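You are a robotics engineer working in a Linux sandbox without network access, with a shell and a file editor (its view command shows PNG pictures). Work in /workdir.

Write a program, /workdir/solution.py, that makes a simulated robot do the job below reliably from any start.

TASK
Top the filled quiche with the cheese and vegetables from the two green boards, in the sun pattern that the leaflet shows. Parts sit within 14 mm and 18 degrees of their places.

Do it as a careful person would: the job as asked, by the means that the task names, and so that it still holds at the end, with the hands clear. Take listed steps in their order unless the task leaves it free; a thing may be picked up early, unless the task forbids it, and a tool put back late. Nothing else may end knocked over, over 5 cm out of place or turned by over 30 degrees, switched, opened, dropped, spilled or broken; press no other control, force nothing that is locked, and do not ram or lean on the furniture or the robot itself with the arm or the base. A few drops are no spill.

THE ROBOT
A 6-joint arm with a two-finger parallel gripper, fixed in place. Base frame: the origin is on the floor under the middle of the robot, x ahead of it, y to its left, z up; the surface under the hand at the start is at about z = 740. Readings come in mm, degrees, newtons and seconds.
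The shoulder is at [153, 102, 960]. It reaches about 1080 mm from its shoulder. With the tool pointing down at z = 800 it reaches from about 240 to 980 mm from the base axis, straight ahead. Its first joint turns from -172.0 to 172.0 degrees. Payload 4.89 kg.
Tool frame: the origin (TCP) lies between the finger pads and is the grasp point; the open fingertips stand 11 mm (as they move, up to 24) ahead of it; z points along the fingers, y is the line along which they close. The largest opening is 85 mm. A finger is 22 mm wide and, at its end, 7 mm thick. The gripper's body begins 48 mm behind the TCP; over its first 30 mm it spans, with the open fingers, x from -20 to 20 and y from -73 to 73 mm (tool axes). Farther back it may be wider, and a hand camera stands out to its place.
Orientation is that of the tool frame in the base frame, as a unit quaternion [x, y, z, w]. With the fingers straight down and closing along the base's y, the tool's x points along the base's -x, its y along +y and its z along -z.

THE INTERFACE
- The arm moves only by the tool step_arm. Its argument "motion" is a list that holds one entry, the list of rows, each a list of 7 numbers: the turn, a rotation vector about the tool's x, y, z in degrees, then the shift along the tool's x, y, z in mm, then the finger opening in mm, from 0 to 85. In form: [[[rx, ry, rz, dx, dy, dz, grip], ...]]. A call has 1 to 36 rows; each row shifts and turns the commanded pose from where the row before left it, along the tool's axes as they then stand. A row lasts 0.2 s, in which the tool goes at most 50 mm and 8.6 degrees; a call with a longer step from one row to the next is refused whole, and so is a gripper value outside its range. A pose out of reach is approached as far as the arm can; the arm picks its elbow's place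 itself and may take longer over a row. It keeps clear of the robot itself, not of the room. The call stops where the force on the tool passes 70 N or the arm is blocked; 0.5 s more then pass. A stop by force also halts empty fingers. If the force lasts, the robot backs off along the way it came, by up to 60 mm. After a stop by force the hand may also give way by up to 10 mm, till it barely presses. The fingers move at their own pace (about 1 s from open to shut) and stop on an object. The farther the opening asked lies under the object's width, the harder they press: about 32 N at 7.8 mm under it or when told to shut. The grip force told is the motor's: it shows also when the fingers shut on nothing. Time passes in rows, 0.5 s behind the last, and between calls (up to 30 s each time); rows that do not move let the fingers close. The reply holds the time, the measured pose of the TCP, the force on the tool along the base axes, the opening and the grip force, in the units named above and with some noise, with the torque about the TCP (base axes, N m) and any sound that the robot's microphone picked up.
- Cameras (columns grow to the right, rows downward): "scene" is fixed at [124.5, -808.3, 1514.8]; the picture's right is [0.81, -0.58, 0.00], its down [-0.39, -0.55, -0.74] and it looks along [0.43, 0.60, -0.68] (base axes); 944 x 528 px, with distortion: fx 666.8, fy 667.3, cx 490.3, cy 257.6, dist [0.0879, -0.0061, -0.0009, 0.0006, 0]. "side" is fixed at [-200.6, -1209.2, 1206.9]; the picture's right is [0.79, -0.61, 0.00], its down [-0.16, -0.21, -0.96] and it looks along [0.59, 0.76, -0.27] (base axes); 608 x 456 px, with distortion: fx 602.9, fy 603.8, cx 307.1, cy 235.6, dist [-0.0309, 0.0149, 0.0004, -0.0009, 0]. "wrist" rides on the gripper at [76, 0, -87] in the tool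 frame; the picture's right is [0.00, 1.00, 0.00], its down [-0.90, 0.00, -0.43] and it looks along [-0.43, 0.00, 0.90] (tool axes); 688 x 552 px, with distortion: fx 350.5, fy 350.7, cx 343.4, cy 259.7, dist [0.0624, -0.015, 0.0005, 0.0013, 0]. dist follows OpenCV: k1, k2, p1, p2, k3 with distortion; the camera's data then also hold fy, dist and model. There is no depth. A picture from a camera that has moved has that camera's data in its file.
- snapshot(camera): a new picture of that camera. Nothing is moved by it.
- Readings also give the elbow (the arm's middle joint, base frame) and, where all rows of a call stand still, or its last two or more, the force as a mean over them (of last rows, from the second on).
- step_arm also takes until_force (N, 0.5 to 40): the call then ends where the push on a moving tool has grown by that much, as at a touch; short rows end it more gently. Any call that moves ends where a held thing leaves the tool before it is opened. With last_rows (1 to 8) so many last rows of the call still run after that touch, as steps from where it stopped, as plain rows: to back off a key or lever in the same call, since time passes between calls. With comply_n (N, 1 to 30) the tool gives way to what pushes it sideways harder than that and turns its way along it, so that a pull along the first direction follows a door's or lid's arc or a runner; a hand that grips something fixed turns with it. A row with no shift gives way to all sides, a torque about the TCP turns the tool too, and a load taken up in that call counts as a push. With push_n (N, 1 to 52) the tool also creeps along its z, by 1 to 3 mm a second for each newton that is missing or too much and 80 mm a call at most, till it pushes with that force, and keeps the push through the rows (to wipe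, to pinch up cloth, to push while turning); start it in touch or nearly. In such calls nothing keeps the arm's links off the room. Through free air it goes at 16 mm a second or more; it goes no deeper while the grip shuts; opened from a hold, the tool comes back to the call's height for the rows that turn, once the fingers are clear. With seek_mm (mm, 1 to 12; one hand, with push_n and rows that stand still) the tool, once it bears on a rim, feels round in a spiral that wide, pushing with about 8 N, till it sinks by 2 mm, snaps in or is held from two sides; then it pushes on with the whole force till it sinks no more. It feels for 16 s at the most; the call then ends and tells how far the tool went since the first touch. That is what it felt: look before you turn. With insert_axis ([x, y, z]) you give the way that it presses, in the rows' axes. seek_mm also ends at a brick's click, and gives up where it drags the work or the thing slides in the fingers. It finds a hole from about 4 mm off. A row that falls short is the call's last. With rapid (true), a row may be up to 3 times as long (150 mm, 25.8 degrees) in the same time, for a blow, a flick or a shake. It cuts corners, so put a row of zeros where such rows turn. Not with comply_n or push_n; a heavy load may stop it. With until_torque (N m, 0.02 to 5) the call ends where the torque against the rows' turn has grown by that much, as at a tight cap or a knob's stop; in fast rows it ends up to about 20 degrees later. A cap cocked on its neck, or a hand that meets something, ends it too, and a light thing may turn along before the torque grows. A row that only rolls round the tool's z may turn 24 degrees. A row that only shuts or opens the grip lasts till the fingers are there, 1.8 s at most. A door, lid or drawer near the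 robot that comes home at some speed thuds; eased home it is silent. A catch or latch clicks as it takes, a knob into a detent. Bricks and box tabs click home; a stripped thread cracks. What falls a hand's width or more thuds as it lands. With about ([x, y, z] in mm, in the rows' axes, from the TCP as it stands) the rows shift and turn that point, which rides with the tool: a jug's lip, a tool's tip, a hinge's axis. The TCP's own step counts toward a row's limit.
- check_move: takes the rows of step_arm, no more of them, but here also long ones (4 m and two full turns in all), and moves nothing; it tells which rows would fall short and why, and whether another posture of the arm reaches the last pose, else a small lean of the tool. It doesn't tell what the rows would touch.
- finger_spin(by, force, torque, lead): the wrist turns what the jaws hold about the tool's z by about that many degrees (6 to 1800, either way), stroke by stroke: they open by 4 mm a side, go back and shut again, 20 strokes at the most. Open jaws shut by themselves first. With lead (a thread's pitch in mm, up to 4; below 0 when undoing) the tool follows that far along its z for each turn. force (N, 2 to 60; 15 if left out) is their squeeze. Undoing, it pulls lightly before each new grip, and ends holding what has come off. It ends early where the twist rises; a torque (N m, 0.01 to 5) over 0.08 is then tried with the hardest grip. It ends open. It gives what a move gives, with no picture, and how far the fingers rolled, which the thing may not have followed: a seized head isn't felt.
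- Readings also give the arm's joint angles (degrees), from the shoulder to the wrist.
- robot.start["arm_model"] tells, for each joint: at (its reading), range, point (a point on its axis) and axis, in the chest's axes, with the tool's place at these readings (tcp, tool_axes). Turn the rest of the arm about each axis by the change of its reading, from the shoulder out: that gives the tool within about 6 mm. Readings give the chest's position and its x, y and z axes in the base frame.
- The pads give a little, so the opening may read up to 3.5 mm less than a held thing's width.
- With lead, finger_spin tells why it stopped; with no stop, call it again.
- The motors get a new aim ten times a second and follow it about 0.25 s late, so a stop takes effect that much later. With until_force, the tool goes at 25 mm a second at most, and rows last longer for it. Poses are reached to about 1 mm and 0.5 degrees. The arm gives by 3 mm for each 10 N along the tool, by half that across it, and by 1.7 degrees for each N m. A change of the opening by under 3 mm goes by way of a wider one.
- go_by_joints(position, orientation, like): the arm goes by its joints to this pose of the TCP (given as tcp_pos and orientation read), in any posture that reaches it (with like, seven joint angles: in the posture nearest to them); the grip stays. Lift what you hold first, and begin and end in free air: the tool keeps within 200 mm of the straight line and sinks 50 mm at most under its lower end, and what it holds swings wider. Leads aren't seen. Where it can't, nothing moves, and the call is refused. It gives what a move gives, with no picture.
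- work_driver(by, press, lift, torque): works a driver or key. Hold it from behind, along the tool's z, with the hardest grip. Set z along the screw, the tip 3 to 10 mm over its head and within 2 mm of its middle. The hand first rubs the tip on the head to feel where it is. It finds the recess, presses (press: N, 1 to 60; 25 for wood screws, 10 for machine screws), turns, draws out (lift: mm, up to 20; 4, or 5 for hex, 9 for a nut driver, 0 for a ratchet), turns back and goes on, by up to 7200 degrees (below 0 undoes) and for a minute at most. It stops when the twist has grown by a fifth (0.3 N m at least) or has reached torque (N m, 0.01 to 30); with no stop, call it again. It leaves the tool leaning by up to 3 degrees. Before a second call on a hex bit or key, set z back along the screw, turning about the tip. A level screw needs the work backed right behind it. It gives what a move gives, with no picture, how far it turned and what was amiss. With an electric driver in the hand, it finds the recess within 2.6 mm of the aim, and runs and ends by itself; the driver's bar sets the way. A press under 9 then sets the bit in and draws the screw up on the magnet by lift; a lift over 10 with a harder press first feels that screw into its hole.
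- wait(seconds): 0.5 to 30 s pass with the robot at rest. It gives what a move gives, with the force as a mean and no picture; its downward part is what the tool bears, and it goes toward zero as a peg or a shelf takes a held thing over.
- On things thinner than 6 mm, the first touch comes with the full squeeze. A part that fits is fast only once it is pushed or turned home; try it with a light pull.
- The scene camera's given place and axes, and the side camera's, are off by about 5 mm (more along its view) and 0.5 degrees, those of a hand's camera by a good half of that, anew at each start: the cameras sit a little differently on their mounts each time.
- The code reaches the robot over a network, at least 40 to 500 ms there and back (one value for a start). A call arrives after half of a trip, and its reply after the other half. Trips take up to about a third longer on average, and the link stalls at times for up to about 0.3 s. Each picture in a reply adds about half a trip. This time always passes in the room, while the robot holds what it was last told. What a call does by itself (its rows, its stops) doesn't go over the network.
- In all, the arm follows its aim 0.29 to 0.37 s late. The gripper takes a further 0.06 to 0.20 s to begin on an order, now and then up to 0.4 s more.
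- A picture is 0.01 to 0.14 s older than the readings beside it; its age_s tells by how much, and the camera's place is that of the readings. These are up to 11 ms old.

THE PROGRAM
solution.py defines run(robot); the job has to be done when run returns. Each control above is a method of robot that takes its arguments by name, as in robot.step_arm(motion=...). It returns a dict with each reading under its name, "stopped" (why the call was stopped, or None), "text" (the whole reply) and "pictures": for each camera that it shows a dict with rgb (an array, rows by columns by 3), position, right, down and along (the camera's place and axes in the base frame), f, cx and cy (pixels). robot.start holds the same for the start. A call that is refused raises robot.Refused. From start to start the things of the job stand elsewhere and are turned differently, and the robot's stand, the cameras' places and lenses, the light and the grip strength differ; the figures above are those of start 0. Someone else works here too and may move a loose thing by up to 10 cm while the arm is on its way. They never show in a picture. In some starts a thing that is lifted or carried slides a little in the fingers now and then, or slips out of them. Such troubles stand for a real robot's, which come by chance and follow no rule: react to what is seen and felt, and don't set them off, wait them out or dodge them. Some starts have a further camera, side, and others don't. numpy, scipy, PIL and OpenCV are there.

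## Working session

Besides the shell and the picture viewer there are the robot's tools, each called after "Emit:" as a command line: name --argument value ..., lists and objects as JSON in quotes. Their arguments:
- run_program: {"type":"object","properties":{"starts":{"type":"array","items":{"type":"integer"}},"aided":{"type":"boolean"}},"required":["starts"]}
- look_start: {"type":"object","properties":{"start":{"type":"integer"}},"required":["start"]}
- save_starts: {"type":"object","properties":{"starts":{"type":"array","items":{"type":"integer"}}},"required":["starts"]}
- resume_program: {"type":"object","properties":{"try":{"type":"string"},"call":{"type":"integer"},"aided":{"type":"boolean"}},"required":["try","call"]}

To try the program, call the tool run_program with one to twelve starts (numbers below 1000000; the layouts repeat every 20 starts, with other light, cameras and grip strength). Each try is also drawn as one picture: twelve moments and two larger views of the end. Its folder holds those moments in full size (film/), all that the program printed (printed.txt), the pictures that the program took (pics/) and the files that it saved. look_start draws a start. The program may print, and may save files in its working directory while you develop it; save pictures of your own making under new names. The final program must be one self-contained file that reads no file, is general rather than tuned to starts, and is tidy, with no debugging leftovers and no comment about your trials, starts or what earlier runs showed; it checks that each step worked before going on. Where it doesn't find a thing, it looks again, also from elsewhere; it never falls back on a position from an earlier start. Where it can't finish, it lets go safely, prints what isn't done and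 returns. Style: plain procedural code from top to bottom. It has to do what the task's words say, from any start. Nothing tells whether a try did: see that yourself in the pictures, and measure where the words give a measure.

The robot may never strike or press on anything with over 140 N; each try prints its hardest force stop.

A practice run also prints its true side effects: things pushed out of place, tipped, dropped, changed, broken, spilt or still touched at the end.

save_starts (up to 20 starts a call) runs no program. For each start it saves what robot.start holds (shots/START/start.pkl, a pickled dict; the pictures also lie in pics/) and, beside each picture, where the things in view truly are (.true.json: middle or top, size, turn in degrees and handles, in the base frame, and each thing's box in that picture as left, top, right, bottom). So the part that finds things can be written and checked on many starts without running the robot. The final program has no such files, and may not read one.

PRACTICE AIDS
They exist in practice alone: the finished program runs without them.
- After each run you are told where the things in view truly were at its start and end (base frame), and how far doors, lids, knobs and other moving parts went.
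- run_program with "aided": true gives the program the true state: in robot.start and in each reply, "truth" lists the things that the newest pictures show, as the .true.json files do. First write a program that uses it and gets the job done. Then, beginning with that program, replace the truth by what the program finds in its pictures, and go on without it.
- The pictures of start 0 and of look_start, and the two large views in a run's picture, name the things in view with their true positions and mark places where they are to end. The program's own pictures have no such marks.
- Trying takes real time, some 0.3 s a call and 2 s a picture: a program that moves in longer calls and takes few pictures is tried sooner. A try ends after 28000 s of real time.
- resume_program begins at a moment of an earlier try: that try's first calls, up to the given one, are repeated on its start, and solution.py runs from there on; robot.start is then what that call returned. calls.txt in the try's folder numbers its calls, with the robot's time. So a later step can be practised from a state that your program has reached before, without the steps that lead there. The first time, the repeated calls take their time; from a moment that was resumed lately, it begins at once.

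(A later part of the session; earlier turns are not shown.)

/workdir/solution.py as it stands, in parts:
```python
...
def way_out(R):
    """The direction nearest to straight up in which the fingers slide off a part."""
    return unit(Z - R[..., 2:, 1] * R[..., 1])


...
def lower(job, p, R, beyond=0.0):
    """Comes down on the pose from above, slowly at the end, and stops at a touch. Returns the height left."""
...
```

```bash
cd /workdir; cat solution.py | sed -n 830,1250p
```

```text
    """Goes to a pose high over the table, by way of that height."""
    job.grip = 85.0
    if job.table:
        return travel(job, p, R)
    if follow(job, [(np.r_[job.p[:2], max(job.p[2], p[2])], job.R), (p, R)]):
        raise Trouble('the way over the table is blocked')


def find_dish(job):
    """Finds the quiche from above, and sets the camera's place right against its bright filling."""
    for x, y in ((560, -50), (700, -50), (600, -300), (600, 200)):
        fly(job, np.array([x, y, LOOKOUT_Z]), DOWN)
        view = look(job)
        job.wood = wood_colour([view])
        job.dish = spot_dish(job, [view])
        if job.dish:
            break
    else:
        raise Trouble('the quiche is not to be seen')
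    for height in (80, 60, 110):
        over = job.dish.p + (-25, 0, height)
        follow(job, [(np.r_[over[:2], job.p[2]], DOWN), (over, DOWN)])
        mount, error = find_mount(job.robot.snapshot(camera='wrist')['pictures']['wrist'], job.p, job.R, job.opening)
        if error < 0.8 and length(mount - job.mount) < 16:
            job.mount = mount
            return


def lookouts(job, number):
    """Six tool poses from which the camera covers the table; each round has them a little elsewhere."""
    dx, dy, dz = ((0, 0, 0), (-60, -70, -15), (50, -130, 10))[number % 3]
    poses = []
    for x, y, lean in ((-130, 380, 0), (-130, 0, 0), (-130, -380, 0), (60, -380, 8), (60, 0, 8), (60, 380, 8)):
        p = np.r_[job.dish.p[:2] + (x + dx, y + dy), LOOKOUT_Z + dz]
        R = leaning(0, lean, 0)
        while posture(p, R).spare < 10 and p[0] > 500:
            p[0] -= 10
        poses.append((p, R))
    return poses


def survey(job, wanted=None):
    """Looks over the whole table and notes where everything is; of a wanted kind, doubtful sightings too."""
    views = []
    for _ in range(3):
        for p, R in lookouts(job, job.surveys):
            fly(job, p, R)
            views.append(look(job))
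        job.surveys += 1
        job.wood = wood_colour(views[1::6])
        update_dish(job, views)
        job.leaflet = spot_leaflet(job, views) or job.leaflet
        job.boards = max(spot_boards(job, views), job.boards, key=len)
        if job.leaflet and len(job.boards) == 2:
            job.table = job.table or spot_table(job, views)
        if job.table:
            break
    else:
        raise Trouble('the boards and the leaflet are not to be seen')
    job.parts = [part for part in job.parts if slot_of(job, part)]
    for kind in COUNT:
        missing = len(open_slots(job, kind))
        if missing:
            seen = spot(job, views, kind, job.table.p, job.table.half + 30)
            fresh = [part for part in seen if not any(same_part(part, other) for other in job.parts)]
            fresh.sort(key=lambda part: 0.3 * times_missed(job, part) - part.quality)
            job.parts += fresh[:missing + 2 * (kind == wanted)]


def update_dish(job, views):
    """Notes the dish's place anew, and returns whether it was seen. What lies on a shifted dish goes along."""
    dish = refit(job, job.dish, views)
    if dish.quality < 0.6:
        dish = surest([dish, spot_dish(job, views) or dish])
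    if dish.quality > 0.4:
        shift = dish.p - job.dish.p
        for part in job.parts:
            if length(shift) > 5 and over_dish(job, part.p):
                part.p = part.p + shift
        job.dish = dish
    return dish.quality > 0.4


def times_missed(job, part):
    """How often a close look has failed to confirm a part at this place."""
    return sum(same_part(part, other) for other in job.missed)


def examine(job, part, count=3, follows=2):
    """Looks closely at a part and its neighbours. Returns whether it is there; else it is struck off the list."""
    job.grip, views = 85.0, []
    for p, R in viewpoints(job, part, count):
        travel(job, p, R)
        views.append(look(job))
    others = without(job.parts, part)
    finds = [best_fit(job, part, views)] if views else []
    if views and (finds[0].quality < 0.65 or any(same_part(finds[0], other) for other in others)):
        finds += [best_fit(job, item, views) for item in spot(job, views, part.kind, part.p, (130, 130))[:4]]
    finds = [item for item in finds if not any(same_part(item, other) for other in others)
             and item.quality > (0.35 if slot_of(job, item) else 0.5 - 0.07 * times_missed(job, item))]
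    if not finds:
        job.parts = others
        job.missed.append(part)
        return False
    found = max(finds, key=lambda item: item.quality - length(item.p - part.p) / 500)
    moved = length(found.p - part.p) > 25
    part.p, part.R, part.quality = found.p, found.R, found.quality
    if moved and follows:
        return examine(job, part, count, follows - 1)
    for other in others:
        if length(other.p - part.p) < 100 and not slot_of(job, other):
            found = best_fit(job, other, views)
            if found.quality > 0.55 and not same_part(found, part):
                other.p, other.R = found.p, found.R
    for board in job.boards:
        if gap(board, part.p) < 60:
            found = fit(job, board, views, (5, 3, 2), (1, 1, 0.02, 0.02, 0.02, 0.3))
            board.p, board.R = found.p, found.R
    return True


# ---------------------------------------------------------------- the pattern

def slots(job, kind):
    """Where the parts of a kind belong: the point that each lies on, and its turn."""
    radius, first, height = PATTERN[kind]
    angles = first + 72 * np.arange(COUNT[kind])
    return [Record(p=np.r_[job.dish.p[:2], FILLING_Z + height] + radius * heading(a), R=turn(a * Z)) for a in angles]


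def sits_in(part, slot):
    """Whether the part has been seen to lie in the slot, with half the error to spare that the task allows."""
    error = part.p - slot.p - SIZE[part.kind][2] / 2 * Z
    askew = length(turn_vector(part.R @ slot.R.T)) if part.kind == 'pepper' else tilt(part.R)
    return part.quality > 0 and length(error[:2]) < 7 and abs(error[2]) < 4.5 and askew < 11


def slot_of(job, part):
    return next((slot for slot in slots(job, part.kind) if sits_in(part, slot)), None)


def open_slots(job, kind):
    parts = [part for part in job.parts if part.kind == kind]
    return [slot for slot in slots(job, kind) if not any(sits_in(part, slot) for part in parts)]


def blockers(job, part, slot):
    """The stray parts that lie where this part would lie in the slot."""
    rim = SHAPE[part.kind].rim
    body = placed(slot.p + SIZE[part.kind][2] / 2 * Z, slot.R, np.r_[rim, 0.6 * rim, 0.2 * rim])
    return [other for other in without(job.parts, part) if gap(other, body).min() < 1 and not slot_of(job, other)]


def lying_on(job, part):
    """The parts that rest on top of this one."""
    return [other for other in without(job.parts, part) if other.p[2] > part.p[2] + 3
            and gap(part, placed(other.p, other.R, SHAPE[other.kind].points) - 4 * Z).min() < -1]


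def clear_spots(job, part):
    """Points on the boards with plenty of room, where a part can be put down to be gripped afresh."""
    points = np.concatenate([placed(board.p, board.R, grid(range(-100, 101, 20), range(-60, 61, 20), (4.5,)))
                             for board in job.boards])
    room = np.min([gap(item, points) for item in job.parts + [job.dish, job.leaflet] if item is not part], axis=0)
    way, stretch = length(points - part.p), np.maximum(length(points - SHOULDER) - 780, 0)
    score = np.minimum(room, 80 + 10 * part.tries) - way / 20 - 100 * (way < 30) - stretch / 3
    return points[np.argsort(-score)[:6:2]]


def goals_for(job, part, aside):
    """Where the part may go: to an open slot, or to a clear spot if it has to be turned or gripped otherwise."""
    yaws = (0,) if part.kind == 'pepper' else range(0, 360, 15)
    places = [(slot.p, slot.R, yaws, (0, 2), 0) for slot in open_slots(job, part.kind)
              if not aside and not blockers(job, part, slot)]
    ways = [(np.eye(3), 12 + 8 * part.tries * (tilt(part.R) < 55))]
    on_board = min(gap(board, part.p - 8 * Z) for board in job.boards) < 0 and gap(job.dish, part.p) > 40
    if tilt(part.R) > 135:    # an upturned strip is turned over on a board in two goes, by way of its round side
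        ways += [(turn(90 * X), 14), (turn(80 * X), 13), (turn(180 * X), 50 if on_board else 0)]
    elif tilt(part.R) > 55:    # a part on its edge is laid so far over that it settles flat
        axis = unit(np.cross(part.R[2], Z))
        ways += [(turn(15 * axis), 13), (turn(30 * axis), 14), (turn(90 * axis), 50 if on_board else 28)]
    places += [(point, way, range(0, 360, 30), (0, 2, 4, 7, 9), cost)
               for point in clear_spots(job, part) for way, cost in ways]
    return goal_set(part.kind, places)


# ---------------------------------------------------------------- moving one part

def holding(job):
    return job.opening > job.grip + 1.2


def pick_up(job, part, plan):
    """Grips the part as planned, after a last look that it is still there, and lifts it."""
    job.grip = plan.opening
    travel(job, plan.p + HOVER * way_out(plan.R), plan.R)
    seen = fit(job, part, [look(job)], (4, 3, 2, 1.5), (3, 3, 0.2, 0.5, 0.5, 5))
    shift = (seen.p - part.p) * (seen.shown > 0.4)
    if seen.shown > 0.4 and (seen.quality < 0.3 or length(shift) > 4):
        raise Trouble(f'the {part.kind} is not where it was')
    left = lower(job, plan.p + shift * (0.7, 0.7, 0), plan.R)
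    if left > 2.5:
        raise Trouble('the fingers came down on something')
    set_grip(job, plan.width - SQUEEZE)
    if not holding(job) or job.opening > plan.width + 5:
        set_grip(job, plan.opening)
        raise Trouble(f'the fingers missed the {part.kind}')
    job.parts = without(job.parts, part)
    job.load = thing(part.kind, plan.R.T @ (part.p - plan.p), plan.R.T @ part.R)
    back_off(job, HOVER)


def held_part(job):
    return thing(job.load.kind, job.p + job.R @ job.load.p, job.R @ job.load.R)


def put_down(job, part, plan, aside):
    """Carries the held part to its goal, allows for how it now sits in the fingers, and lets it go there."""
    place = plan.place
    for _ in range(4):
        if not holding(job):
            raise Trouble(f'the {part.kind} slipped out of the fingers')
        travel(job, place.p + HOVER * way_out(place.R), place.R)
        view = look(job)
        if over_dish(job, place.part_p) and not update_dish(job, [view]):
            travel(job, np.r_[job.dish.p[:2] - (130, 0), LOOKOUT_Z], DOWN)
            view = look(job)
            aside = not update_dish(job, [view])
        seen = fit(job, held_part(job), [view], (8, 5, 3, 2, 1.5), (3, 3, 1.5, 6, 6, 6))
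        if seen.quality > 0.45:
            job.load.p = job.R.T @ (seen.p - job.p)
            if length(turn_vector(job.R.T @ seen.R @ job.load.R.T)) > 9 or part.kind == 'pepper':
                job.load.R = settle_turn(job, seen)
        goals = goals_for(job, part, aside)
        goals.cost += length(goals.p - place.part_p) / 50 + length(turn_vector(goals.R @ place.part_R.T)) / 30
        hold_R = job.load.R.T
        place = plan_place(job, goals, -hold_R @ job.load.p, hold_R, plan.width, job.parts) or place
        if length(place.p + HOVER * way_out(place.R) - job.p) < 13 and length(turn_vector(place.R @ job.R.T)) < 16:
            break
    left = lower(job, place.p, place.R, beyond=3)
    set_grip(job, plan.width + RELEASE)
    job.load = None
    part.p, part.R, part.quality = place.part_p, place.part_R, 0.0
    job.parts.append(part)
    back_off(job, HOVER + 10)


def settle_turn(job, seen):
    """The held part's turn in the tool frame. The pads keep it from rolling, so only the rest is believed."""
    change = turn_vector(job.R.T @ seen.R @ job.load.R.T)
    return turn(change * (0, abs(change[1]) > 8, 1)) @ job.load.R


def move_part(job, part, aside=False, depth=3):
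    """Takes a part to its slot or, if need be, a step toward it. A part that is in the way goes aside first."""
    others = without(job.parts, part)
    goals = goals_for(job, part, aside)
    hindrances = lying_on(job, part)
    blocked = [blockers(job, part, slot) for slot in open_slots(job, part.kind)]
    if not aside and all(blocked):
        hindrances += sum(blocked, [])
    plan = None if hindrances and depth else plan_transfer(job, part, goals, others)
    if not hindrances and (not plan or plan.cost > 25):
        for other in sorted(others, key=lambda other: gap(other, part.p))[:2]:
            if gap(other, part.p) < 55 and not slot_of(job, other):
                freed = plan_transfer(job, part, goals, without(others, other))
                if freed and (not plan or freed.cost < plan.cost - 10):
                    hindrances.append(other)
    if hindrances and depth:
        if examine(job, hindrances[0]):
            move_part(job, hindrances[0], True, depth - 1)
        return
    if not plan:
        raise Trouble(f'the {part.kind} cannot be gripped where it lies')
    pick_up(job, part, plan)
    put_down(job, part, plan, aside)
    examine(job, part, 2)


def recover(job):
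    """After a trouble: lets go of what is still held where the hand is, and lifts the hand clear."""
    if job.load:
        fallen = held_part(job)
        if holding(job):
            follow(job, [(np.r_[job.p[:2], TABLE_Z], job.R)], pace=2, until_force=2)
            fallen = held_part(job)
            set_grip(job, job.opening + 3 + RELEASE)
        fallen.p[2] = FILLING_Z + 5 if over_dish(job, fallen.p) else BOARD_Z
        job.parts.append(fallen)
        job.load = None
    back_off(job, HOVER)


# ---------------------------------------------------------------- the job

def check_pattern(job):
    """Looks at the whole quiche and notes anew where the parts on it lie."""
    job.grip, views = 85.0, []
    for side in (-70, 0, 70):
        travel(job, job.dish.p + (25 - 0.7 * abs(side), side, 130), DOWN)
        views.append(look(job))
    if not update_dish(job, views):
        survey(job)
    for part in list(job.parts):
        if slot_of(job, part) and not (part.kind == 'cheese' and lying_on(job, part)):
            seen = fit(job, part, views, (4, 3, 2, 1.5), LEVEL)
            if seen.quality < (0.2 if part.kind == 'aubergine' else 0.5) or not slot_of(job, seen):
                examine(job, part)


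def next_kind(job):
    """The first kind in the leaflet's order that the pattern still lacks."""
    return next((kind for kind in COUNT if open_slots(job, kind)), None)


def precedence(job, part):
    """Lowest for a part that has not been seen since it left the hand, then for near, sure and untried ones."""
    return 100 * part.tries + (length(part.p - job.dish.p) - 300 * part.quality if part.quality else -300)


def top_quiche(job):
    """Moves part after part, till a look at the whole quiche shows the pattern complete."""
    attempts = dict.fromkeys([*COUNT, None], 0)
    troubles = 0
    while True:
        kind = next_kind(job)
        attempts[kind] += 1
        if attempts[kind] > 14 + 4 * COUNT.get(kind, 0) or job.surveys > 12:
            raise Trouble(f'too many attempts at the {kind or "last check"} have failed')
        loose = [part for part in job.parts if part.kind == kind and not slot_of(job, part) and troubles < 3]
        part = min(loose, key=lambda part: precedence(job, part), default=None)
        try:
            if not kind:
                check_pattern(job)
                if not next_kind(job):
                    return
            elif not part:
                troubles = 0
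                survey(job, kind)
            elif examine(job, part) and not slot_of(job, part):
                if over_dish(job, part.p):    # what brought it there may have upset others too
                    check_pattern(job)
                if next_kind(job) == kind and any(other is part for other in job.parts):
                    move_part(job, part)
            troubles = 0
        except Trouble as trouble:
            print(f'Looking again, because {trouble}.')
            troubles += 1
            recover(job)
        if part:
            part.tries += 1


def run(robot):
    job = Record(robot=robot, grip=85.0, load=None, parts=[], missed=[], surveys=0,
                 dish=None, boards=[], table=None, leaflet=None)
    note_readings(job, robot.start)
    job.mount = (robot.start['pictures']['wrist']['position'] - job.p) @ job.R
    try:
        find_dish(job)
        survey(job)
        top_quiche(job)
        fly(job, np.r_[job.dish.p[:2] - (130, 0), 980], DOWN)
    except (Trouble, robot.Refused) as trouble:
        print(f'Stopping, because {trouble}.')
        recover(job)
    lacking = {kind: len(open_slots(job, kind)) if job.dish else COUNT[kind] for kind in COUNT}
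    missing = ', '.join(f'{count} x {kind}' for kind, count in lacking.items() if count)
    print(f'Not in place: {missing}.' if missing else 'The quiche is topped.')
```

```bash
cd /workdir; grep -n "DEV" src/*.py | head -30; cat dev/build.py; cat src/z_dev.py; python dev/build.py; df -h /workdir | tail -1; du -sh runs
```

```text
src/b_see.py:192:        m = [round(end_misfit(job, strip, views), 2) for strip in (best, twin)]  # DEV
src/b_see.py:194:        job.margin = m  # DEV
src/b_see.py:197:    best.dbg=(rest.quality,lean.quality,borne)  # DEV
src/e_job.py:71:    print('survey', [(p.kind[:3], p.p.round().tolist(), round(p.quality, 2)) for p in job.parts if not slot_of(job, p)])  # DEV
src/e_job.py:106:        print('  examine', part.kind, part.p.round(1), '->', part.p.round(1), 'tilt 0 yaw 0 q 0 NONE')  # DEV
src/e_job.py:111:    print('  examine', part.kind, part.p.round(1), '->', found.p.round(1), 'tilt', tilt(found.R).round(), 'yaw', bearing(found.R[:, 0]).round(), 'q', round(found.quality, 2), list(map(float, getattr(job, "margin", [0, 1]))) if part.kind == "pepper" else "")  # DEV
src/e_job.py:204:    print('  hover', (seen.p - part.p).round(1), round(seen.shown, 2), round(seen.quality, 2))  # DEV
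src/e_job.py:212:    print('  left', round(left, 1), 'grip', job.grip, job.opening)  # DEV
src/e_job.py:238:        print('  in hand', (job.R.T @ (seen.p - held_part(job).p)).round(1), turn_vector(job.R.T @ seen.R @ job.load.R.T).round(), round(seen.quality, 2), job.opening, 'dish', job.dish.p.round(1), round(job.dish.quality, 2))  # DEV
src/e_job.py:250:    print('  down', place.part_p.round(1), 'left', round(left, 1), job.opening)  # DEV
src/e_job.py:285:    print(f'plan {part.kind} cost {plan.cost:.1f} w {plan.width:.0f} open {plan.opening:.0f} lean {tilt(-plan.R):.0f} j6 {posture(plan.p, plan.R).last:.0f} -> {plan.place.part_p.round()} tilt {tilt(plan.place.part_R):.0f} lean {tilt(-plan.place.R):.0f} cost {plan.place.cost:.1f} drop {plan.place.drop}')  # DEV
src/e_job.py:318:            print('  final', part.kind, (seen.p - slot_of(job, part).p).round(1), round(seen.quality, 2))  # DEV
src/e_job.py:382:    return job  # DEV
src/z_dev.py:3:# ---------------------------------------------------------------- DEV wrapper
import sys,glob,re
final=len(sys.argv)>1
src=''.join(open(f).read() for f in sorted(glob.glob('/workdir/src/[a-y]_*.py' if final else '/workdir/src/[a-z]_*.py')))
if final: src=''.join(l for l in src.splitlines(True) if not l.rstrip().endswith('# DEV'))
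open('/workdir/solution.py','w').write(src.rstrip()+'\n')
compile(src,'solution.py','exec'); print(len(src.splitlines()),'lines')


# ---------------------------------------------------------------- DEV wrapper
import pickle, time, traceback, sys, io, builtins
real_run = run
class Logged:
    def __init__(self, robot):
        self.r = robot; self.start = robot.start; self.Refused = robot.Refused; self.n = 0; self.clock = 0; self.shots = 0
        self.log = open('log.txt', 'w'); self.truth = None
    def note(self, name, reply, extra=''):
        self.n += 1; self.clock = reply.get('clock', self.clock)
        if 'tcp_pos' not in reply: return print(f'    [{self.n} {name}]', file=self.log, flush=True)
        self.tcp = reply['tcp_pos']
        print(f"    [{self.n} {name} t={self.clock} tcp={reply['tcp_pos']} F={reply['force']} op={reply['opening']} ff={reply['finger_force']} {extra} {reply['stopped'] or ''} {reply.get('sound') or reply.get('sounds') or ''}]", file=self.log, flush=True)
        if 'heard' in reply['text'] or 'thud' in reply['text'] or 'sound' in reply['text']: print('      TEXT', reply['text'].replace('\n', ' | '), file=self.log, flush=True)
    def step_arm(self, **k):
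        reply = self.r.step_arm(**k); self.note('step', reply, f"rows={len(k['motion'][0])} g={k['motion'][0][-1][6]:.1f} uf={k.get('until_force')}"); return reply
    def snapshot(self, **k):
        reply = self.r.snapshot(**k); self.note('snap', reply)
        if reply.get('truth'):
            self.truth = reply['truth']
            print('      TRUTH', [(t['name'], [round(c, 1) for c in t['centre']], t.get('yaw'), t.get('tilt')) for t in self.truth if 'centre' in t and np.linalg.norm(np.array(t['centre']) - self.tcp) < 130], file=self.log, flush=True)
        return reply
    def __getattr__(self, name):
        f = getattr(self.r, name)
        def g(**k):
            reply = f(**k); self.note(name, reply); return reply
        return g
def run(robot):
    global print
    L = Logged(robot)
    def print(*a, **k):
        if 'file' in k: return builtins.print(*a, **k)
        builtins.print(*a, file=L.log, flush=True)
        if str(a[0]).startswith(('Look', 'Stop', 'Not in', 'The q', 'Trace')): builtins.print(*a)
    t = time.process_time()
    try:
        real_run(L)
    except Exception:
        print(traceback.format_exc())
    builtins.print(f'calls {L.n} clock {L.clock} cpu {time.process_time() - t:.0f}')
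1252 lines
/dev/vda        252G  3.1G   79G   4% /
1.5G	runs
```

```bash
cd /workdir; python - <<'E'
import re
f='src/e_job.py'; s=open(f).read()
s=s.replace("    left = lower(job, place.p, place.R, beyond=3)\n","    lower(job, place.p, place.R, beyond=3)\n    left = (job.p - place.p) @ way_out(place.R)  # DEV\n")
open(f,'w').write(s)
E
sed -n 240,256p src/e_job.py; python dev/build.py; python -m pyflakes solution.py 2>&1 | head
```

```text
            job.load.p = job.R.T @ (seen.p - job.p)
            if length(turn_vector(job.R.T @ seen.R @ job.load.R.T)) > 9 or part.kind == 'pepper':
                job.load.R = settle_turn(job, seen)
        goals = goals_for(job, part, aside)
        goals.cost += length(goals.p - place.part_p) / 50 + length(turn_vector(goals.R @ place.part_R.T)) / 30
        hold_R = job.load.R.T
        place = plan_place(job, goals, -hold_R @ job.load.p, hold_R, plan.width, job.parts) or place
        if length(place.p + HOVER * way_out(place.R) - job.p) < 13 and length(turn_vector(place.R @ job.R.T)) < 16:
            break
    lower(job, place.p, place.R, beyond=3)
    left = (job.p - place.p) @ way_out(place.R)  # DEV
    print('  down', place.part_p.round(1), 'left', round(left, 1), job.opening)  # DEV
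    set_grip(job, plan.width + RELEASE)
    job.load = None
    part.p, part.R, part.quality = place.part_p, place.part_R, 0.0
    job.parts.append(part)
    back_off(job, HOVER + 10)
1253 lines
python3.13: No module named pyflakes
```

Emit:
run_program --starts '[60,61,67,69,72,74,75,76,78]' --aided false

```text
start 60: the program ran to its end; ended at 654 s after 461 calls; force stops 0; side effects: none; picture: runs/017_start60/film.png
truly, at the start (base frame, mm): filled quiche middle [637.0, -112.0, 754.0], turned -86.0 degrees; aubergine slice middle [626.0, 123.0, 754.0], turned -61.0 degrees; goat cheese slice middle [771.0, -348.0, 750.0], turned -102.0 degrees; courgette slice middle [677.0, -469.0, 754.0], turned 171.0 degrees; thick tomato slice middle [604.0, 358.0, 744.0], turned 149.0 degrees; yellow pepper strip middle [442.0, -354.0, 750.0], turned 177.0 degrees; black olive ring middle [802.0, -408.0, 744.0], turned 95.0 degrees; thick tomato slice middle [463.0, 275.0, 753.0], turned -72.0 degrees; yellow pepper strip middle [635.0, -307.0, 753.0], turned 137.0 degrees; black olive ring middle [436.0, -135.0, 744.0], turned -40.0 degrees; thick tomato slice middle [604.0, 216.0, 753.0], turned 10.0 degrees; yellow pepper strip middle [444.0, -466.0, 751.0], turned 35.0 degrees; black olive ring middle [470.0, -308.0, 753.0], turned 35.0 degrees; thick tomato slice middle [474.0, 155.0, 753.0], turned 48.0 degrees; yellow pepper strip middle [618.0, -577.0, 744.0], turned -25.0 degrees; black olive ring middle [714.0, -409.0, 753.0], turned -128.0 degrees
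truly, at the end (base frame, mm): filled quiche middle [637.0, -112.0, 754.0], turned -86.0 degrees; aubergine slice middle [638.0, -112.0, 768.0], turned -92.0 degrees; goat cheese slice middle [637.0, -112.0, 778.0], turned -131.0 degrees; courgette slice middle [637.0, -111.0, 788.0], turned -174.0 degrees; thick tomato slice middle [713.0, -111.0, 767.0], turned 164.0 degrees; yellow pepper strip middle [615.0, -42.0, 767.0], turned 109.0 degrees; black olive ring middle [661.0, -40.0, 776.0], turned 119.0 degrees; thick tomato slice middle [661.0, -184.0, 767.0], turned -53.0 degrees; yellow pepper strip middle [564.0, -113.0, 767.0], turned -179.0 degrees; black olive ring middle [574.0, -66.0, 776.0], turned -16.0 degrees; thick tomato slice middle [659.0, -39.0, 767.0], turned 22.0 degrees; yellow pepper strip middle [694.0, -149.0, 767.0], turned -38.0 degrees; black olive ring middle [714.0, -112.0, 776.0], turned 76.0 degrees; thick tomato slice middle [573.0, -65.0, 767.0], turned 12.0 degrees; yellow pepper strip middle [618.0, -175.0, 767.0], turned -109.0 degrees; black olive ring middle [661.0, -185.0, 776.0], turned -110.0 degrees
The quiche is topped.
calls 461 clock 653.9 cpu 63

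start 61: the program ran to its end; ended at 712 s after 495 calls; force stops 0; side effects: none; picture: runs/017_start61/film.png
truly, at the start (base frame, mm): filled quiche middle [676.0, -100.0, 754.0], turned -90.0 degrees; aubergine slice middle [803.0, 105.0, 754.0], turned -29.0 degrees; goat cheese slice middle [909.0, -398.0, 745.0], turned -156.0 degrees; courgette slice middle [762.0, -516.0, 745.0], turned -149.0 degrees; thick tomato slice middle [531.0, 376.0, 744.0], turned -39.0 degrees; yellow pepper strip middle [477.0, -61.0, 744.0], turned 67.0 degrees; black olive ring middle [853.0, -545.0, 744.0], turned -89.0 degrees; thick tomato slice middle [582.0, 276.0, 750.0], turned -68.0 degrees; yellow pepper strip middle [492.0, -443.0, 747.0], turned 97.0 degrees; black olive ring middle [523.0, -174.0, 744.0], turned -49.0 degrees; thick tomato slice middle [606.0, 161.0, 753.0], turned -110.0 degrees; yellow pepper strip middle [775.0, -408.0, 753.0], turned -96.0 degrees; black olive ring middle [661.0, -387.0, 753.0], turned 146.0 degrees; thick tomato slice middle [700.0, 80.0, 753.0], turned 101.0 degrees; yellow pepper strip middle [492.0, -255.0, 744.0], turned -147.0 degrees; black olive ring middle [841.0, -276.0, 744.0], turned -34.0 degrees
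truly, at the end (base frame, mm): filled quiche middle [676.0, -100.0, 754.0], turned -90.0 degrees; aubergine slice middle [676.0, -100.0, 768.0], turned -44.0 degrees; goat cheese slice middle [675.0, -99.0, 778.0], turned -141.0 degrees; courgette slice middle [674.0, -99.0, 788.0], turned -120.0 degrees; thick tomato slice middle [613.0, -53.0, 767.0], turned -135.0 degrees; yellow pepper strip middle [731.0, -139.0, 767.0], turned -42.0 degrees; black olive ring middle [751.0, -99.0, 776.0], turned -63.0 degrees; thick tomato slice middle [751.0, -99.0, 767.0], turned 174.0 degrees; yellow pepper strip middle [653.0, -30.0, 767.0], turned 109.0 degrees; black olive ring middle [612.0, -54.0, 776.0], turned -35.0 degrees; thick tomato slice middle [613.0, -145.0, 767.0], turned -103.0 degrees; yellow pepper strip middle [655.0, -163.0, 767.0], turned -110.0 degrees; black olive ring middle [699.0, -27.0, 776.0], turned 173.0 degrees; thick tomato slice middle [698.0, -27.0, 767.0], turned 158.0 degrees; yellow pepper strip middle [604.0, -99.0, 767.0], turned -176.0 degrees; black olive ring middle [699.0, -173.0, 776.0], turned -27.0 degrees
The quiche is topped.
calls 495 clock 712.4 cpu 66

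start 67: the program ran to its end; ended at 985 s after 610 calls; force stops 0; side effects: none; picture: runs/017_start67/film.png
truly, at the start (base frame, mm): filled quiche middle [744.0, -94.0, 754.0], turned -92.0 degrees; aubergine slice middle [680.0, 104.0, 754.0], turned 68.0 degrees; goat cheese slice middle [588.0, -263.0, 754.0], turned 21.0 degrees; courgette slice middle [621.0, -372.0, 754.0], turned -98.0 degrees; thick tomato slice middle [595.0, 293.0, 750.0], turned 172.0 degrees; yellow pepper strip middle [1023.0, -427.0, 744.0], turned -125.0 degrees; black olive ring middle [571.0, -323.0, 753.0], turned 142.0 degrees; thick tomato slice middle [555.0, 143.0, 753.0], turned 167.0 degrees; yellow pepper strip middle [798.0, -467.0, 753.0], turned -21.0 degrees; black olive ring middle [905.0, -350.0, 744.0], turned -161.0 degrees; thick tomato slice middle [907.0, 343.0, 744.0], turned -33.0 degrees; yellow pepper strip middle [533.0, -190.0, 744.0], turned 72.0 degrees; black olive ring middle [676.0, -519.0, 744.0], turned -43.0 degrees; thick tomato slice middle [563.0, -62.0, 744.0], turned -64.0 degrees; yellow pepper strip middle [844.0, -569.0, 744.0], turned -11.0 degrees; black olive ring middle [704.0, -307.0, 753.0], turned -120.0 degrees
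truly, at the end (base frame, mm): filled quiche middle [744.0, -94.0, 754.0], turned -92.0 degrees; aubergine slice middle [741.0, -95.0, 768.0], turned 51.0 degrees; goat cheese slice middle [745.0, -94.0, 778.0], turned 102.0 degrees; courgette slice middle [743.0, -93.0, 788.0], turned -54.0 degrees; thick tomato slice middle [768.0, -22.0, 767.0], turned 175.0 degrees; yellow pepper strip middle [719.0, -25.0, 767.0], turned 107.0 degrees; black olive ring middle [820.0, -94.0, 776.0], turned 172.0 degrees; thick tomato slice middle [767.0, -165.0, 767.0], turned 81.0 degrees; yellow pepper strip middle [799.0, -54.0, 767.0], turned 34.0 degrees; black olive ring middle [767.0, -167.0, 776.0], turned -164.0 degrees; thick tomato slice middle [680.0, -138.0, 767.0], turned -41.0 degrees; yellow pepper strip middle [670.0, -93.0, 767.0], turned -179.0 degrees; black olive ring middle [766.0, -22.0, 776.0], turned -4.0 degrees; thick tomato slice middle [820.0, -94.0, 767.0], turned -79.0 degrees; yellow pepper strip middle [720.0, -159.0, 767.0], turned -111.0 degrees; black olive ring middle [679.0, -140.0, 776.0], turned -114.0 degrees
Looking again, because the move ended early (stopped in row 30: the held thing left the tool; the commanded pose is now the measured one).
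The quiche is topped.
calls 610 clock 984.6 cpu 96

start 69: the program ran to its end; ended at 1024 s after 553 calls; force stops 0; side effects: none; picture: runs/017_start69/film.png
truly, at the start (base frame, mm): filled quiche middle [726.0, 0.0, 754.0], turned -90.0 degrees; aubergine slice middle [852.0, 245.0, 754.0], turned -173.0 degrees; goat cheese slice middle [714.0, -171.0, 754.0], turned 4.0 degrees; courgette slice middle [676.0, -322.0, 754.0], turned -104.0 degrees; thick tomato slice middle [609.0, 398.0, 749.0], turned -96.0 degrees; yellow pepper strip middle [747.0, -389.0, 750.0], turned -122.0 degrees; black olive ring middle [941.0, -156.0, 744.0], turned 53.0 degrees; thick tomato slice middle [737.0, 180.0, 753.0], turned -77.0 degrees; yellow pepper strip middle [637.0, -405.0, 745.0], turned 23.0 degrees; black olive ring middle [525.0, -39.0, 744.0], turned -177.0 degrees; thick tomato slice middle [973.0, 360.0, 744.0], turned 20.0 degrees; yellow pepper strip middle [948.0, -339.0, 744.0], turned -124.0 degrees; black olive ring middle [893.0, -200.0, 744.0], turned 157.0 degrees; thick tomato slice middle [730.0, 308.0, 753.0], turned -147.0 degrees; yellow pepper strip middle [784.0, -147.0, 744.0], turned 178.0 degrees; black olive ring middle [881.0, -97.0, 744.0], turned 15.0 degrees
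truly, at the end (base frame, mm): filled quiche middle [726.0, 0.0, 754.0], turned -90.0 degrees; aubergine slice middle [724.0, 0.0, 768.0], turned 158.0 degrees; goat cheese slice middle [725.0, 1.0, 778.0], turned 18.0 degrees; courgette slice middle [725.0, 1.0, 788.0], turned -75.0 degrees; thick tomato slice middle [663.0, 45.0, 767.0], turned 167.0 degrees; yellow pepper strip middle [780.0, 40.0, 767.0], turned 34.0 degrees; black olive ring middle [748.0, -73.0, 776.0], turned 67.0 degrees; thick tomato slice middle [663.0, -45.0, 767.0], turned -72.0 degrees; yellow pepper strip middle [703.0, -69.0, 767.0], turned -106.0 degrees; black olive ring middle [662.0, 45.0, 776.0], turned -159.0 degrees; thick tomato slice middle [801.0, 0.0, 767.0], turned -10.0 degrees; yellow pepper strip middle [702.0, 68.0, 767.0], turned 110.0 degrees; black olive ring middle [801.0, 1.0, 776.0], turned 169.0 degrees; thick tomato slice middle [750.0, 74.0, 767.0], turned 121.0 degrees; yellow pepper strip middle [653.0, -2.0, 767.0], turned -179.0 degrees; black olive ring middle [748.0, 73.0, 776.0], turned 22.0 degrees
The quiche is topped.
calls 553 clock 1023.5 cpu 80

start 72: the program ran to its end; ended at 778 s after 471 calls; force stops 0; side effects: none; picture: runs/017_start72/film.png
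truly, at the start (base frame, mm): filled quiche middle [711.0, -5.0, 754.0], turned 1.0 degrees; aubergine slice middle [863.0, 501.0, 745.0], turned 124.0 degrees; goat cheese slice middle [871.0, -214.0, 750.0], turned -20.0 degrees; courgette slice middle [646.0, -381.0, 752.0], turned -121.0 degrees; thick tomato slice middle [698.0, 176.0, 753.0], turned 122.0 degrees; yellow pepper strip middle [744.0, -194.0, 753.0], turned -98.0 degrees; black olive ring middle [823.0, -488.0, 744.0], turned 136.0 degrees; thick tomato slice middle [701.0, 331.0, 753.0], turned -40.0 degrees; yellow pepper strip middle [809.0, -281.0, 753.0], turned -109.0 degrees; black olive ring middle [532.0, -110.0, 744.0], turned -25.0 degrees; thick tomato slice middle [971.0, 407.0, 744.0], turned 154.0 degrees; yellow pepper strip middle [519.0, -3.0, 744.0], turned 65.0 degrees; black olive ring middle [682.0, -499.0, 744.0], turned -93.0 degrees; thick tomato slice middle [664.0, 456.0, 744.0], turned -152.0 degrees; yellow pepper strip middle [735.0, -313.0, 753.0], turned 19.0 degrees; black olive ring middle [912.0, -411.0, 744.0], turned 168.0 degrees
truly, at the end (base frame, mm): filled quiche middle [711.0, -5.0, 754.0], turned 1.0 degrees; aubergine slice middle [712.0, -3.0, 768.0], turned 79.0 degrees; goat cheese slice middle [712.0, -4.0, 778.0], turned -35.0 degrees; courgette slice middle [711.0, -3.0, 788.0], turned -37.0 degrees; thick tomato slice middle [648.0, 41.0, 767.0], turned 85.0 degrees; yellow pepper strip middle [764.0, -44.0, 767.0], turned -39.0 degrees; black olive ring middle [649.0, -50.0, 776.0], turned 154.0 degrees; thick tomato slice middle [733.0, 68.0, 767.0], turned -13.0 degrees; yellow pepper strip middle [689.0, 64.0, 767.0], turned 109.0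 degrees; black olive ring middle [647.0, 41.0, 776.0], turned 2.0 degrees; thick tomato slice middle [733.0, -76.0, 767.0], turned 67.0 degrees; yellow pepper strip middle [639.0, -5.0, 767.0], turned -179.0 degrees; black olive ring middle [787.0, -4.0, 776.0], turned -66.0 degrees; thick tomato slice middle [789.0, -5.0, 767.0], turned 133.0 degrees; yellow pepper strip middle [691.0, -67.0, 767.0], turned -109.0 degrees; black olive ring middle [735.0, -78.0, 776.0], turned -171.0 degrees
The quiche is topped.
calls 471 clock 778.0 cpu 58

start 74: the program ran to its end; ended at 885 s after 553 calls; force stops 0; side effects: none; picture: runs/017_start74/film.png
truly, at the start (base frame, mm): filled quiche middle [767.0, -33.0, 754.0], turned -89.0 degrees; aubergine slice middle [976.0, 225.0, 745.0], turned 55.0 degrees; goat cheese slice middle [581.0, -213.0, 745.0], turned 51.0 degrees; courgette slice middle [734.0, -210.0, 752.0], turned -6.0 degrees; thick tomato slice middle [585.0, 299.0, 753.0], turned 178.0 degrees; yellow pepper strip middle [870.0, -472.0, 744.0], turned 179.0 degrees; black olive ring middle [592.0, -142.0, 744.0], turned -31.0 degrees; thick tomato slice middle [826.0, 147.0, 753.0], turned 24.0 degrees; yellow pepper strip middle [593.0, -36.0, 744.0], turned -53.0 degrees; black olive ring middle [621.0, -535.0, 744.0], turned 51.0 degrees; thick tomato slice middle [697.0, 166.0, 753.0], turned 133.0 degrees; yellow pepper strip middle [636.0, -459.0, 745.0], turned -173.0 degrees; black olive ring middle [650.0, -253.0, 753.0], turned -54.0 degrees; thick tomato slice middle [657.0, 339.0, 751.0], turned -92.0 degrees; yellow pepper strip middle [587.0, -365.0, 749.0], turned -148.0 degrees; black olive ring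 middle [647.0, -291.0, 753.0], turned 47.0 degrees
truly, at the end (base frame, mm): filled quiche middle [767.0, -33.0, 754.0], turned -89.0 degrees; aubergine slice middle [767.0, -34.0, 768.0], turned 40.0 degrees; goat cheese slice middle [768.0, -34.0, 778.0], turned 66.0 degrees; courgette slice middle [767.0, -33.0, 788.0], turned 64.0 degrees; thick tomato slice middle [789.0, 39.0, 767.0], turned -125.0 degrees; yellow pepper strip middle [745.0, -102.0, 767.0], turned -107.0 degrees; black olive ring middle [842.0, -33.0, 776.0], turned -13.0 degrees; thick tomato slice middle [703.0, 12.0, 767.0], turned -11.0 degrees; yellow pepper strip middle [821.0, -72.0, 767.0], turned -37.0 degrees; black olive ring middle [790.0, 40.0, 776.0], turned 123.0 degrees; thick tomato slice middle [842.0, -35.0, 767.0], turned 163.0 degrees; yellow pepper strip middle [825.0, 9.0, 767.0], turned 36.0 degrees; black olive ring middle [703.0, -78.0, 776.0], turned -34.0 degrees; thick tomato slice middle [703.0, -79.0, 767.0], turned -129.0 degrees; yellow pepper strip middle [745.0, 36.0, 767.0], turned 110.0 degrees; black olive ring middle [704.0, 12.0, 776.0], turned 86.0 degrees
The quiche is topped.
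calls 553 clock 885.4 cpu 81

start 75: the program ran to its end; ended at 843 s after 543 calls; force stops 0; side effects: none; picture: runs/017_start75/film.png
truly, at the start (base frame, mm): filled quiche middle [776.0, 50.0, 754.0], turned -90.0 degrees; aubergine slice middle [923.0, 234.0, 751.0], turned -103.0 degrees; goat cheese slice middle [712.0, -147.0, 754.0], turned -53.0 degrees; courgette slice middle [752.0, -434.0, 745.0], turned 24.0 degrees; thick tomato slice middle [760.0, 430.0, 752.0], turned -28.0 degrees; yellow pepper strip middle [1035.0, -214.0, 744.0], turned 129.0 degrees; black olive ring middle [588.0, -3.0, 744.0], turned -176.0 degrees; thick tomato slice middle [780.0, 225.0, 753.0], turned 6.0 degrees; yellow pepper strip middle [925.0, -265.0, 745.0], turned -95.0 degrees; black olive ring middle [590.0, 40.0, 744.0], turned 141.0 degrees; thick tomato slice middle [676.0, 522.0, 744.0], turned 64.0 degrees; yellow pepper strip middle [961.0, -197.0, 744.0], turned -9.0 degrees; black olive ring middle [678.0, -214.0, 753.0], turned -170.0 degrees; thick tomato slice middle [991.0, 473.0, 744.0], turned 142.0 degrees; yellow pepper strip middle [849.0, -278.0, 753.0], turned 64.0 degrees; black olive ring middle [814.0, -432.0, 744.0], turned -120.0 degrees
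truly, at the end (base frame, mm): filled quiche middle [776.0, 50.0, 754.0], turned -90.0 degrees; aubergine slice middle [776.0, 51.0, 768.0], turned -102.0 degrees; goat cheese slice middle [775.0, 50.0, 778.0], turned -24.0 degrees; courgette slice middle [775.0, 49.0, 788.0], turned 64.0 degrees; thick tomato slice middle [800.0, -21.0, 767.0], turned 122.0 degrees; yellow pepper strip middle [755.0, 118.0, 767.0], turned 110.0 degrees; black olive ring middle [712.0, 4.0, 776.0], turned -165.0 degrees; thick tomato slice middle [713.0, 96.0, 767.0], turned -60.0 degrees; yellow pepper strip middle [831.0, 90.0, 767.0], turned 34.0 degrees; black olive ring middle [799.0, -24.0, 776.0], turned 133.0 degrees; thick tomato slice middle [798.0, 123.0, 767.0], turned 84.0 degrees; yellow pepper strip middle [831.0, 9.0, 767.0], turned -38.0 degrees; black olive ring middle [714.0, 96.0, 776.0], turned -144.0 degrees; thick tomato slice middle [713.0, 4.0, 767.0], turned -92.0 degrees; yellow pepper strip middle [702.0, 50.0, 767.0], turned -179.0 degrees; black olive ring middle [800.0, 124.0, 776.0], turned -51.0 degrees
The quiche is topped.
calls 543 clock 843.0 cpu 88

start 76: the program ran to its end; ended at 851 s after 493 calls; force stops 0; side effects: none; picture: runs/017_start76/film.png
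truly, at the start (base frame, mm): filled quiche middle [667.0, -47.0, 754.0], turned -84.0 degrees; aubergine slice middle [680.0, 418.0, 745.0], turned -1.0 degrees; goat cheese slice middle [487.0, -359.0, 750.0], turned 95.0 degrees; courgette slice middle [946.0, -354.0, 745.0], turned -5.0 degrees; thick tomato slice middle [916.0, 469.0, 744.0], turned -89.0 degrees; yellow pepper strip middle [474.0, -197.0, 744.0], turned -84.0 degrees; black olive ring middle [558.0, -434.0, 749.0], turned 179.0 degrees; thick tomato slice middle [485.0, 153.0, 750.0], turned 178.0 degrees; yellow pepper strip middle [774.0, -254.0, 753.0], turned -51.0 degrees; black olive ring middle [746.0, -480.0, 744.0], turned -162.0 degrees; thick tomato slice middle [556.0, 194.0, 753.0], turned 109.0 degrees; yellow pepper strip middle [489.0, -93.0, 744.0], turned 86.0 degrees; black olive ring middle [846.0, -136.0, 744.0], turned -71.0 degrees; thick tomato slice middle [484.0, 36.0, 744.0], turned 101.0 degrees; yellow pepper strip middle [831.0, -539.0, 744.0], turned 65.0 degrees; black olive ring middle [715.0, -249.0, 753.0], turned -164.0 degrees
truly, at the end (base frame, mm): filled quiche middle [667.0, -47.0, 754.0], turned -84.0 degrees; aubergine slice middle [668.0, -47.0, 768.0], turned -46.0 degrees; goat cheese slice middle [667.0, -47.0, 778.0], turned 83.0 degrees; courgette slice middle [667.0, -48.0, 788.0], turned 10.0 degrees; thick tomato slice middle [691.0, 25.0, 767.0], turned -46.0 degrees; yellow pepper strip middle [722.0, -8.0, 767.0], turned 34.0 degrees; black olive ring middle [604.0, -92.0, 776.0], turned -73.0 degrees; thick tomato slice middle [692.0, -118.0, 767.0], turned 103.0 degrees; yellow pepper strip middle [722.0, -88.0, 767.0], turned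 -39.0 degrees; black olive ring middle [690.0, -120.0, 776.0], turned -146.0 degrees; thick tomato slice middle [742.0, -48.0, 767.0], turned 109.0 degrees; yellow pepper strip middle [592.0, -46.0, 767.0], turned -179.0 degrees; black olive ring middle [691.0, 27.0, 776.0], turned -56.0 degrees; thick tomato slice middle [603.0, -1.0, 767.0], turned 51.0 degrees; yellow pepper strip middle [644.0, 21.0, 767.0], turned 108.0 degrees; black olive ring middle [743.0, -46.0, 776.0], turned -149.0 degrees
The quiche is topped.
calls 493 clock 851.3 cpu 69

start 78: the program ran to its end; ended at 864 s after 586 calls; force stops 0; side effects: none; picture: runs/017_start78/film.png
truly, at the start (base frame, mm): filled quiche middle [776.0, -50.0, 754.0], turned -90.0 degrees; aubergine slice middle [811.0, 161.0, 754.0], turned -149.0 degrees; goat cheese slice middle [736.0, -318.0, 754.0], turned 170.0 degrees; courgette slice middle [701.0, -211.0, 752.0], turned 17.0 degrees; thick tomato slice middle [604.0, 26.0, 744.0], turned -7.0 degrees; yellow pepper strip middle [593.0, -102.0, 744.0], turned 153.0 degrees; black olive ring middle [615.0, -468.0, 744.0], turned -175.0 degrees; thick tomato slice middle [693.0, 153.0, 753.0], turned 40.0 degrees; yellow pepper strip middle [587.0, -290.0, 750.0], turned 177.0 degrees; black olive ring middle [595.0, -342.0, 749.0], turned -85.0 degrees; thick tomato slice middle [952.0, 441.0, 744.0], turned 112.0 degrees; yellow pepper strip middle [761.0, -555.0, 744.0], turned -89.0 degrees; black olive ring middle [882.0, -323.0, 753.0], turned 32.0 degrees; thick tomato slice middle [703.0, 271.0, 753.0], turned -87.0 degrees; yellow pepper strip middle [770.0, -464.0, 745.0], turned 28.0 degrees; black olive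 ring middle [834.0, -209.0, 749.0], turned -27.0 degrees
truly, at the end (base frame, mm): filled quiche middle [776.0, -50.0, 754.0], turned -90.0 degrees; aubergine slice middle [772.0, -51.0, 768.0], turned -164.0 degrees; goat cheese slice middle [777.0, -50.0, 778.0], turned -175.0 degrees; courgette slice middle [777.0, -49.0, 788.0], turned -77.0 degrees; thick tomato slice middle [713.0, -3.0, 767.0], turned -28.0 degrees; yellow pepper strip middle [702.0, -51.0, 767.0], turned -179.0 degrees; black olive ring middle [799.0, -123.0, 776.0], turned -153.0 degrees; thick tomato slice middle [798.0, 22.0, 767.0], turned 82.0 degrees; yellow pepper strip middle [754.0, -120.0, 767.0], turned -107.0 degrees; black olive ring middle [712.0, -5.0, 776.0], turned -95.0 degrees; thick tomato slice middle [853.0, -51.0, 767.0], turned 66.0 degrees; yellow pepper strip middle [831.0, -88.0, 767.0], turned -37.0 degrees; black olive ring middle [797.0, 23.0, 776.0], turned 53.0 degrees; thick tomato slice middle [713.0, -96.0, 767.0], turned -66.0 degrees; yellow pepper strip middle [832.0, -11.0, 767.0], turned 36.0 degrees; black olive ring middle [851.0, -50.0, 776.0], turned -138.0 degrees
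The quiche is topped.
calls 586 clock 863.8 cpu 93
```

```bash
cd /workdir; python dev/res.py 017 2>&1 | head -120
```

```text
== 017_start60 moves 18 surveys 1
590  final aubergine [ 1.3 -0. 4.3] 0.45
608 The quiche is topped.
== 017_start61 moves 19 surveys 2
241 plan pepper cost 36.6 w 63 open 81 lean 0 j6 -66 -> [ 557. -431. 756.] tilt 30 lean 60 cost 21.4 drop 0
264  examine pepper [ 557.5 -430.6 756.2] -> [ 549.2 -405.9 753.5] tilt 0.0 yaw 58.0 q 0.88 [0.3, 0.71]
456  examine olive [569.1 -40.5 764.7] -> [569.1 -40.5 764.7] tilt 0 yaw 0 q 0 NONE
649 The quiche is topped.
== 017_start67 moves 22 surveys 1
207  examine pepper [ 798.6 -136.2 767. ] -> [ 797.7 -134.5 766.4] tilt 0.0 yaw -34.0 q 0.81 [0.4, 0.46]
251 plan pepper cost 44.7 w 63 open 81 lean 50 j6 -171 -> [ 665. -392. 754.] tilt 0 lean 50 cost 17.2 drop 0
262 Looking again, because the move ended early (stopped in row 30: the held thing left the tool; the commanded pose is now the measured one).
270  examine pepper [ 804.3 -401. 749. ] -> [ 800.9 -403.9 753.1] tilt 180.0 yaw 140.0 q 0.68 [0.76, 0.27]
271 plan pepper cost 41.2 w 63 open 81 lean 30 j6 102 -> [ 645. -412. 756.] tilt 90 lean 60 cost 26.5 drop 9
294  examine pepper [ 645.3 -411.5 755.7] -> [ 643.6 -402.6 753.3] tilt 180.0 yaw -162.0 q 0.91 [0.3, 0.68]
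301  examine pepper [ 643.6 -402.6 753.3] -> [ 643.7 -402.4 753.6] tilt 180.0 yaw -161.0 q 0.85 [0.35, 0.72]
302 plan pepper cost 39.3 w 63 open 81 lean 40 j6 27 -> [ 606. -432. 756.] tilt 90 lean 50 cost 23.7 drop 9
318  down [ 606.2 -431.8 755.7] left -3.0 63.9
382 plan pepper cost 26.2 w 63 open 81 lean 50 j6 -140 -> [ 647. -392. 755.] tilt 30 lean 10 cost 14.6 drop 0
795 The quiche is topped.
== 017_start69 moves 22 surveys 1
116  examine pepper [ 784.7 -147.4 744.7] -> [ 783.9 -146.9 746.7] tilt 0.0 yaw 177.0 q 0.64 [0.78, 0.72]
209  examine pepper [ 635.6 -406. 743.2] -> [ 636.7 -405.5 742.8] tilt 180.0 yaw 23.0 q 0.85 [0.34, 0.66]
233  examine pepper [ 624.7 -291.6 753.5] -> [ 622.7 -291.8 752.5] tilt 180.0 yaw -29.0 q 0.91 [0.34, 0.55]
240  examine pepper [ 622.7 -291.8 752.5] -> [ 623. -291.9 751.5] tilt 180.0 yaw -30.0 q 0.86 [0.32, 0.59]
241 plan pepper cost 46.8 w 63 open 81 lean 30 j6 -114 -> [ 606. -330. 756.] tilt 90 lean 60 cost 26.0 drop 9
264  examine pepper [ 606.1 -330.4 755.7] -> [ 605. -329.1 754.5] tilt 90.0 yaw -147.0 q 0.84 [0.29, 0.38]
272 plan pepper cost 23.7 w 63 open 81 lean 10 j6 -3 -> [ 766. -211. 753.] tilt 0 lean 10 cost 12.2 drop 0
334 plan pepper cost 26.0 w 63 open 81 lean 50 j6 -167 -> [ 625. -231. 755.] tilt 30 lean 10 cost 14.5 drop 0
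357  examine pepper [ 625. -230.8 755.5] -> [ 617.7 -225.2 753.4] tilt 0.0 yaw 63.0 q 0.87 [0.29, 0.74]
726 The quiche is topped.
== 017_start72 moves 18 surveys 1
609  final pepper [2.9 4.3 2.3] 0.67
621 The quiche is topped.
== 017_start74 moves 22 surveys 1
148 plan pepper cost 22.7 w 63 open 81 lean 20 j6 -27 -> [ 755. -280. 753.] tilt 0 lean 20 cost 12.9 drop 0
240  examine pepper [ 635.7 -459.9 748.7] -> [ 635.8 -458.7 744.5] tilt 180.0 yaw -174.0 q 0.87 [0.27, 0.65]
264  examine pepper [ 697.4 -361.6 753.5] -> [ 696.2 -361.7 752.8] tilt 180.0 yaw 149.0 q 0.89 [0.34, 0.69]
302  examine pepper [ 696.2 -361.7 752.8] -> [ 695.6 -361.7 753.3] tilt 180.0 yaw 149.0 q 0.88 [0.33, 0.71]
303 plan pepper cost 40.5 w 63 open 81 lean 30 j6 91 -> [ 736. -321. 756.] tilt 90 lean 60 cost 26.6 drop 9
334 plan pepper cost 29.4 w 63 open 81 lean 11 j6 61 -> [ 734. -361. 755.] tilt 30 lean 60 cost 26.4 drop 9
726 The quiche is topped.
== 017_start75 moves 21 surveys 1
194 plan pepper cost 22.0 w 12 open 30 lean 40 j6 35 -> [753. 117. 767.] tilt 0 lean 40 cost 5.5 drop 0
224  examine pepper [ 926.2 -265.7 743.9] -> [ 925.4 -265.9 745. ] tilt 180.0 yaw -95.0 q 0.81 [0.27, 0.69]
248  examine pepper [ 755.3 -262.2 753.5] -> [ 755.6 -262.1 753.6] tilt 180.0 yaw -120.0 q 0.89 [0.33, 0.75]
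286  examine pepper [ 755.6 -262.1 753.6] -> [ 755.9 -262. 753.5] tilt 180.0 yaw -120.0 q 0.88 [0.3, 0.77]
287 plan pepper cost 39.4 w 63 open 81 lean 30 j6 -1 -> [ 775. -222. 756.] tilt 90 lean 60 cost 26.6 drop 9
318 plan pepper cost 28.3 w 63 open 81 lean 22 j6 67 -> [ 774. -181. 755.] tilt 30 lean 50 cost 23.7 drop 9
479 plan tomato cost 12.2 w 52 open 70 lean 40 j6 156 -> [714. 4. 767.] tilt 0 lean 40 cost 3.3 drop 0
713 The quiche is topped.
== 017_start76 moves 19 surveys 1
256 plan pepper cost 12.8 w 11 open 29 lean 20 j6 68 -> [646. 22. 767.] tilt 0 lean 20 cost 3.1 drop 2
538 plan olive cost 22.0 w 17 open 35 lean 30 j6 28 -> [ 557. -382. 755.] tilt 30 lean 30 cost 18.9 drop 4
648 The quiche is topped.
== 017_start78 moves 22 surveys 1
227  examine pepper [ 768.5 -464.6 747.3] -> [ 770.3 -464.4 743.8] tilt 180.0 yaw 28.0 q 0.89 [0.27, 0.63]
251  examine pepper [ 715.1 -341.1 753.5] -> [ 714.1 -340.9 752.6] tilt 180.0 yaw -29.0 q 0.93 [0.31, 0.6]
258  examine pepper [ 714.1 -340.9 752.6] -> [ 714. -340.8 753.4] tilt 180.0 yaw -29.0 q 0.86 [0.3, 0.54]
259 plan pepper cost 40.1 w 63 open 81 lean 40 j6 -117 -> [ 714. -282. 756.] tilt 90 lean 50 cost 23.7 drop 9
278  down [ 714.3 -281.8 755.7] left -3.1 63.9
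293 plan pepper cost 27.4 w 63 open 81 lean 22 j6 56 -> [ 674. -261. 756.] tilt 30 lean 50 cost 23.7 drop 9
530  down [851.3 -50.3 767. ] left 3.4 51.2
625 plan olive cost 22.0 w 17 open 35 lean 30 j6 -56 -> [ 656. -340. 755.] tilt 30 lean 30 cost 18.9 drop 4
766 The quiche is topped.
```

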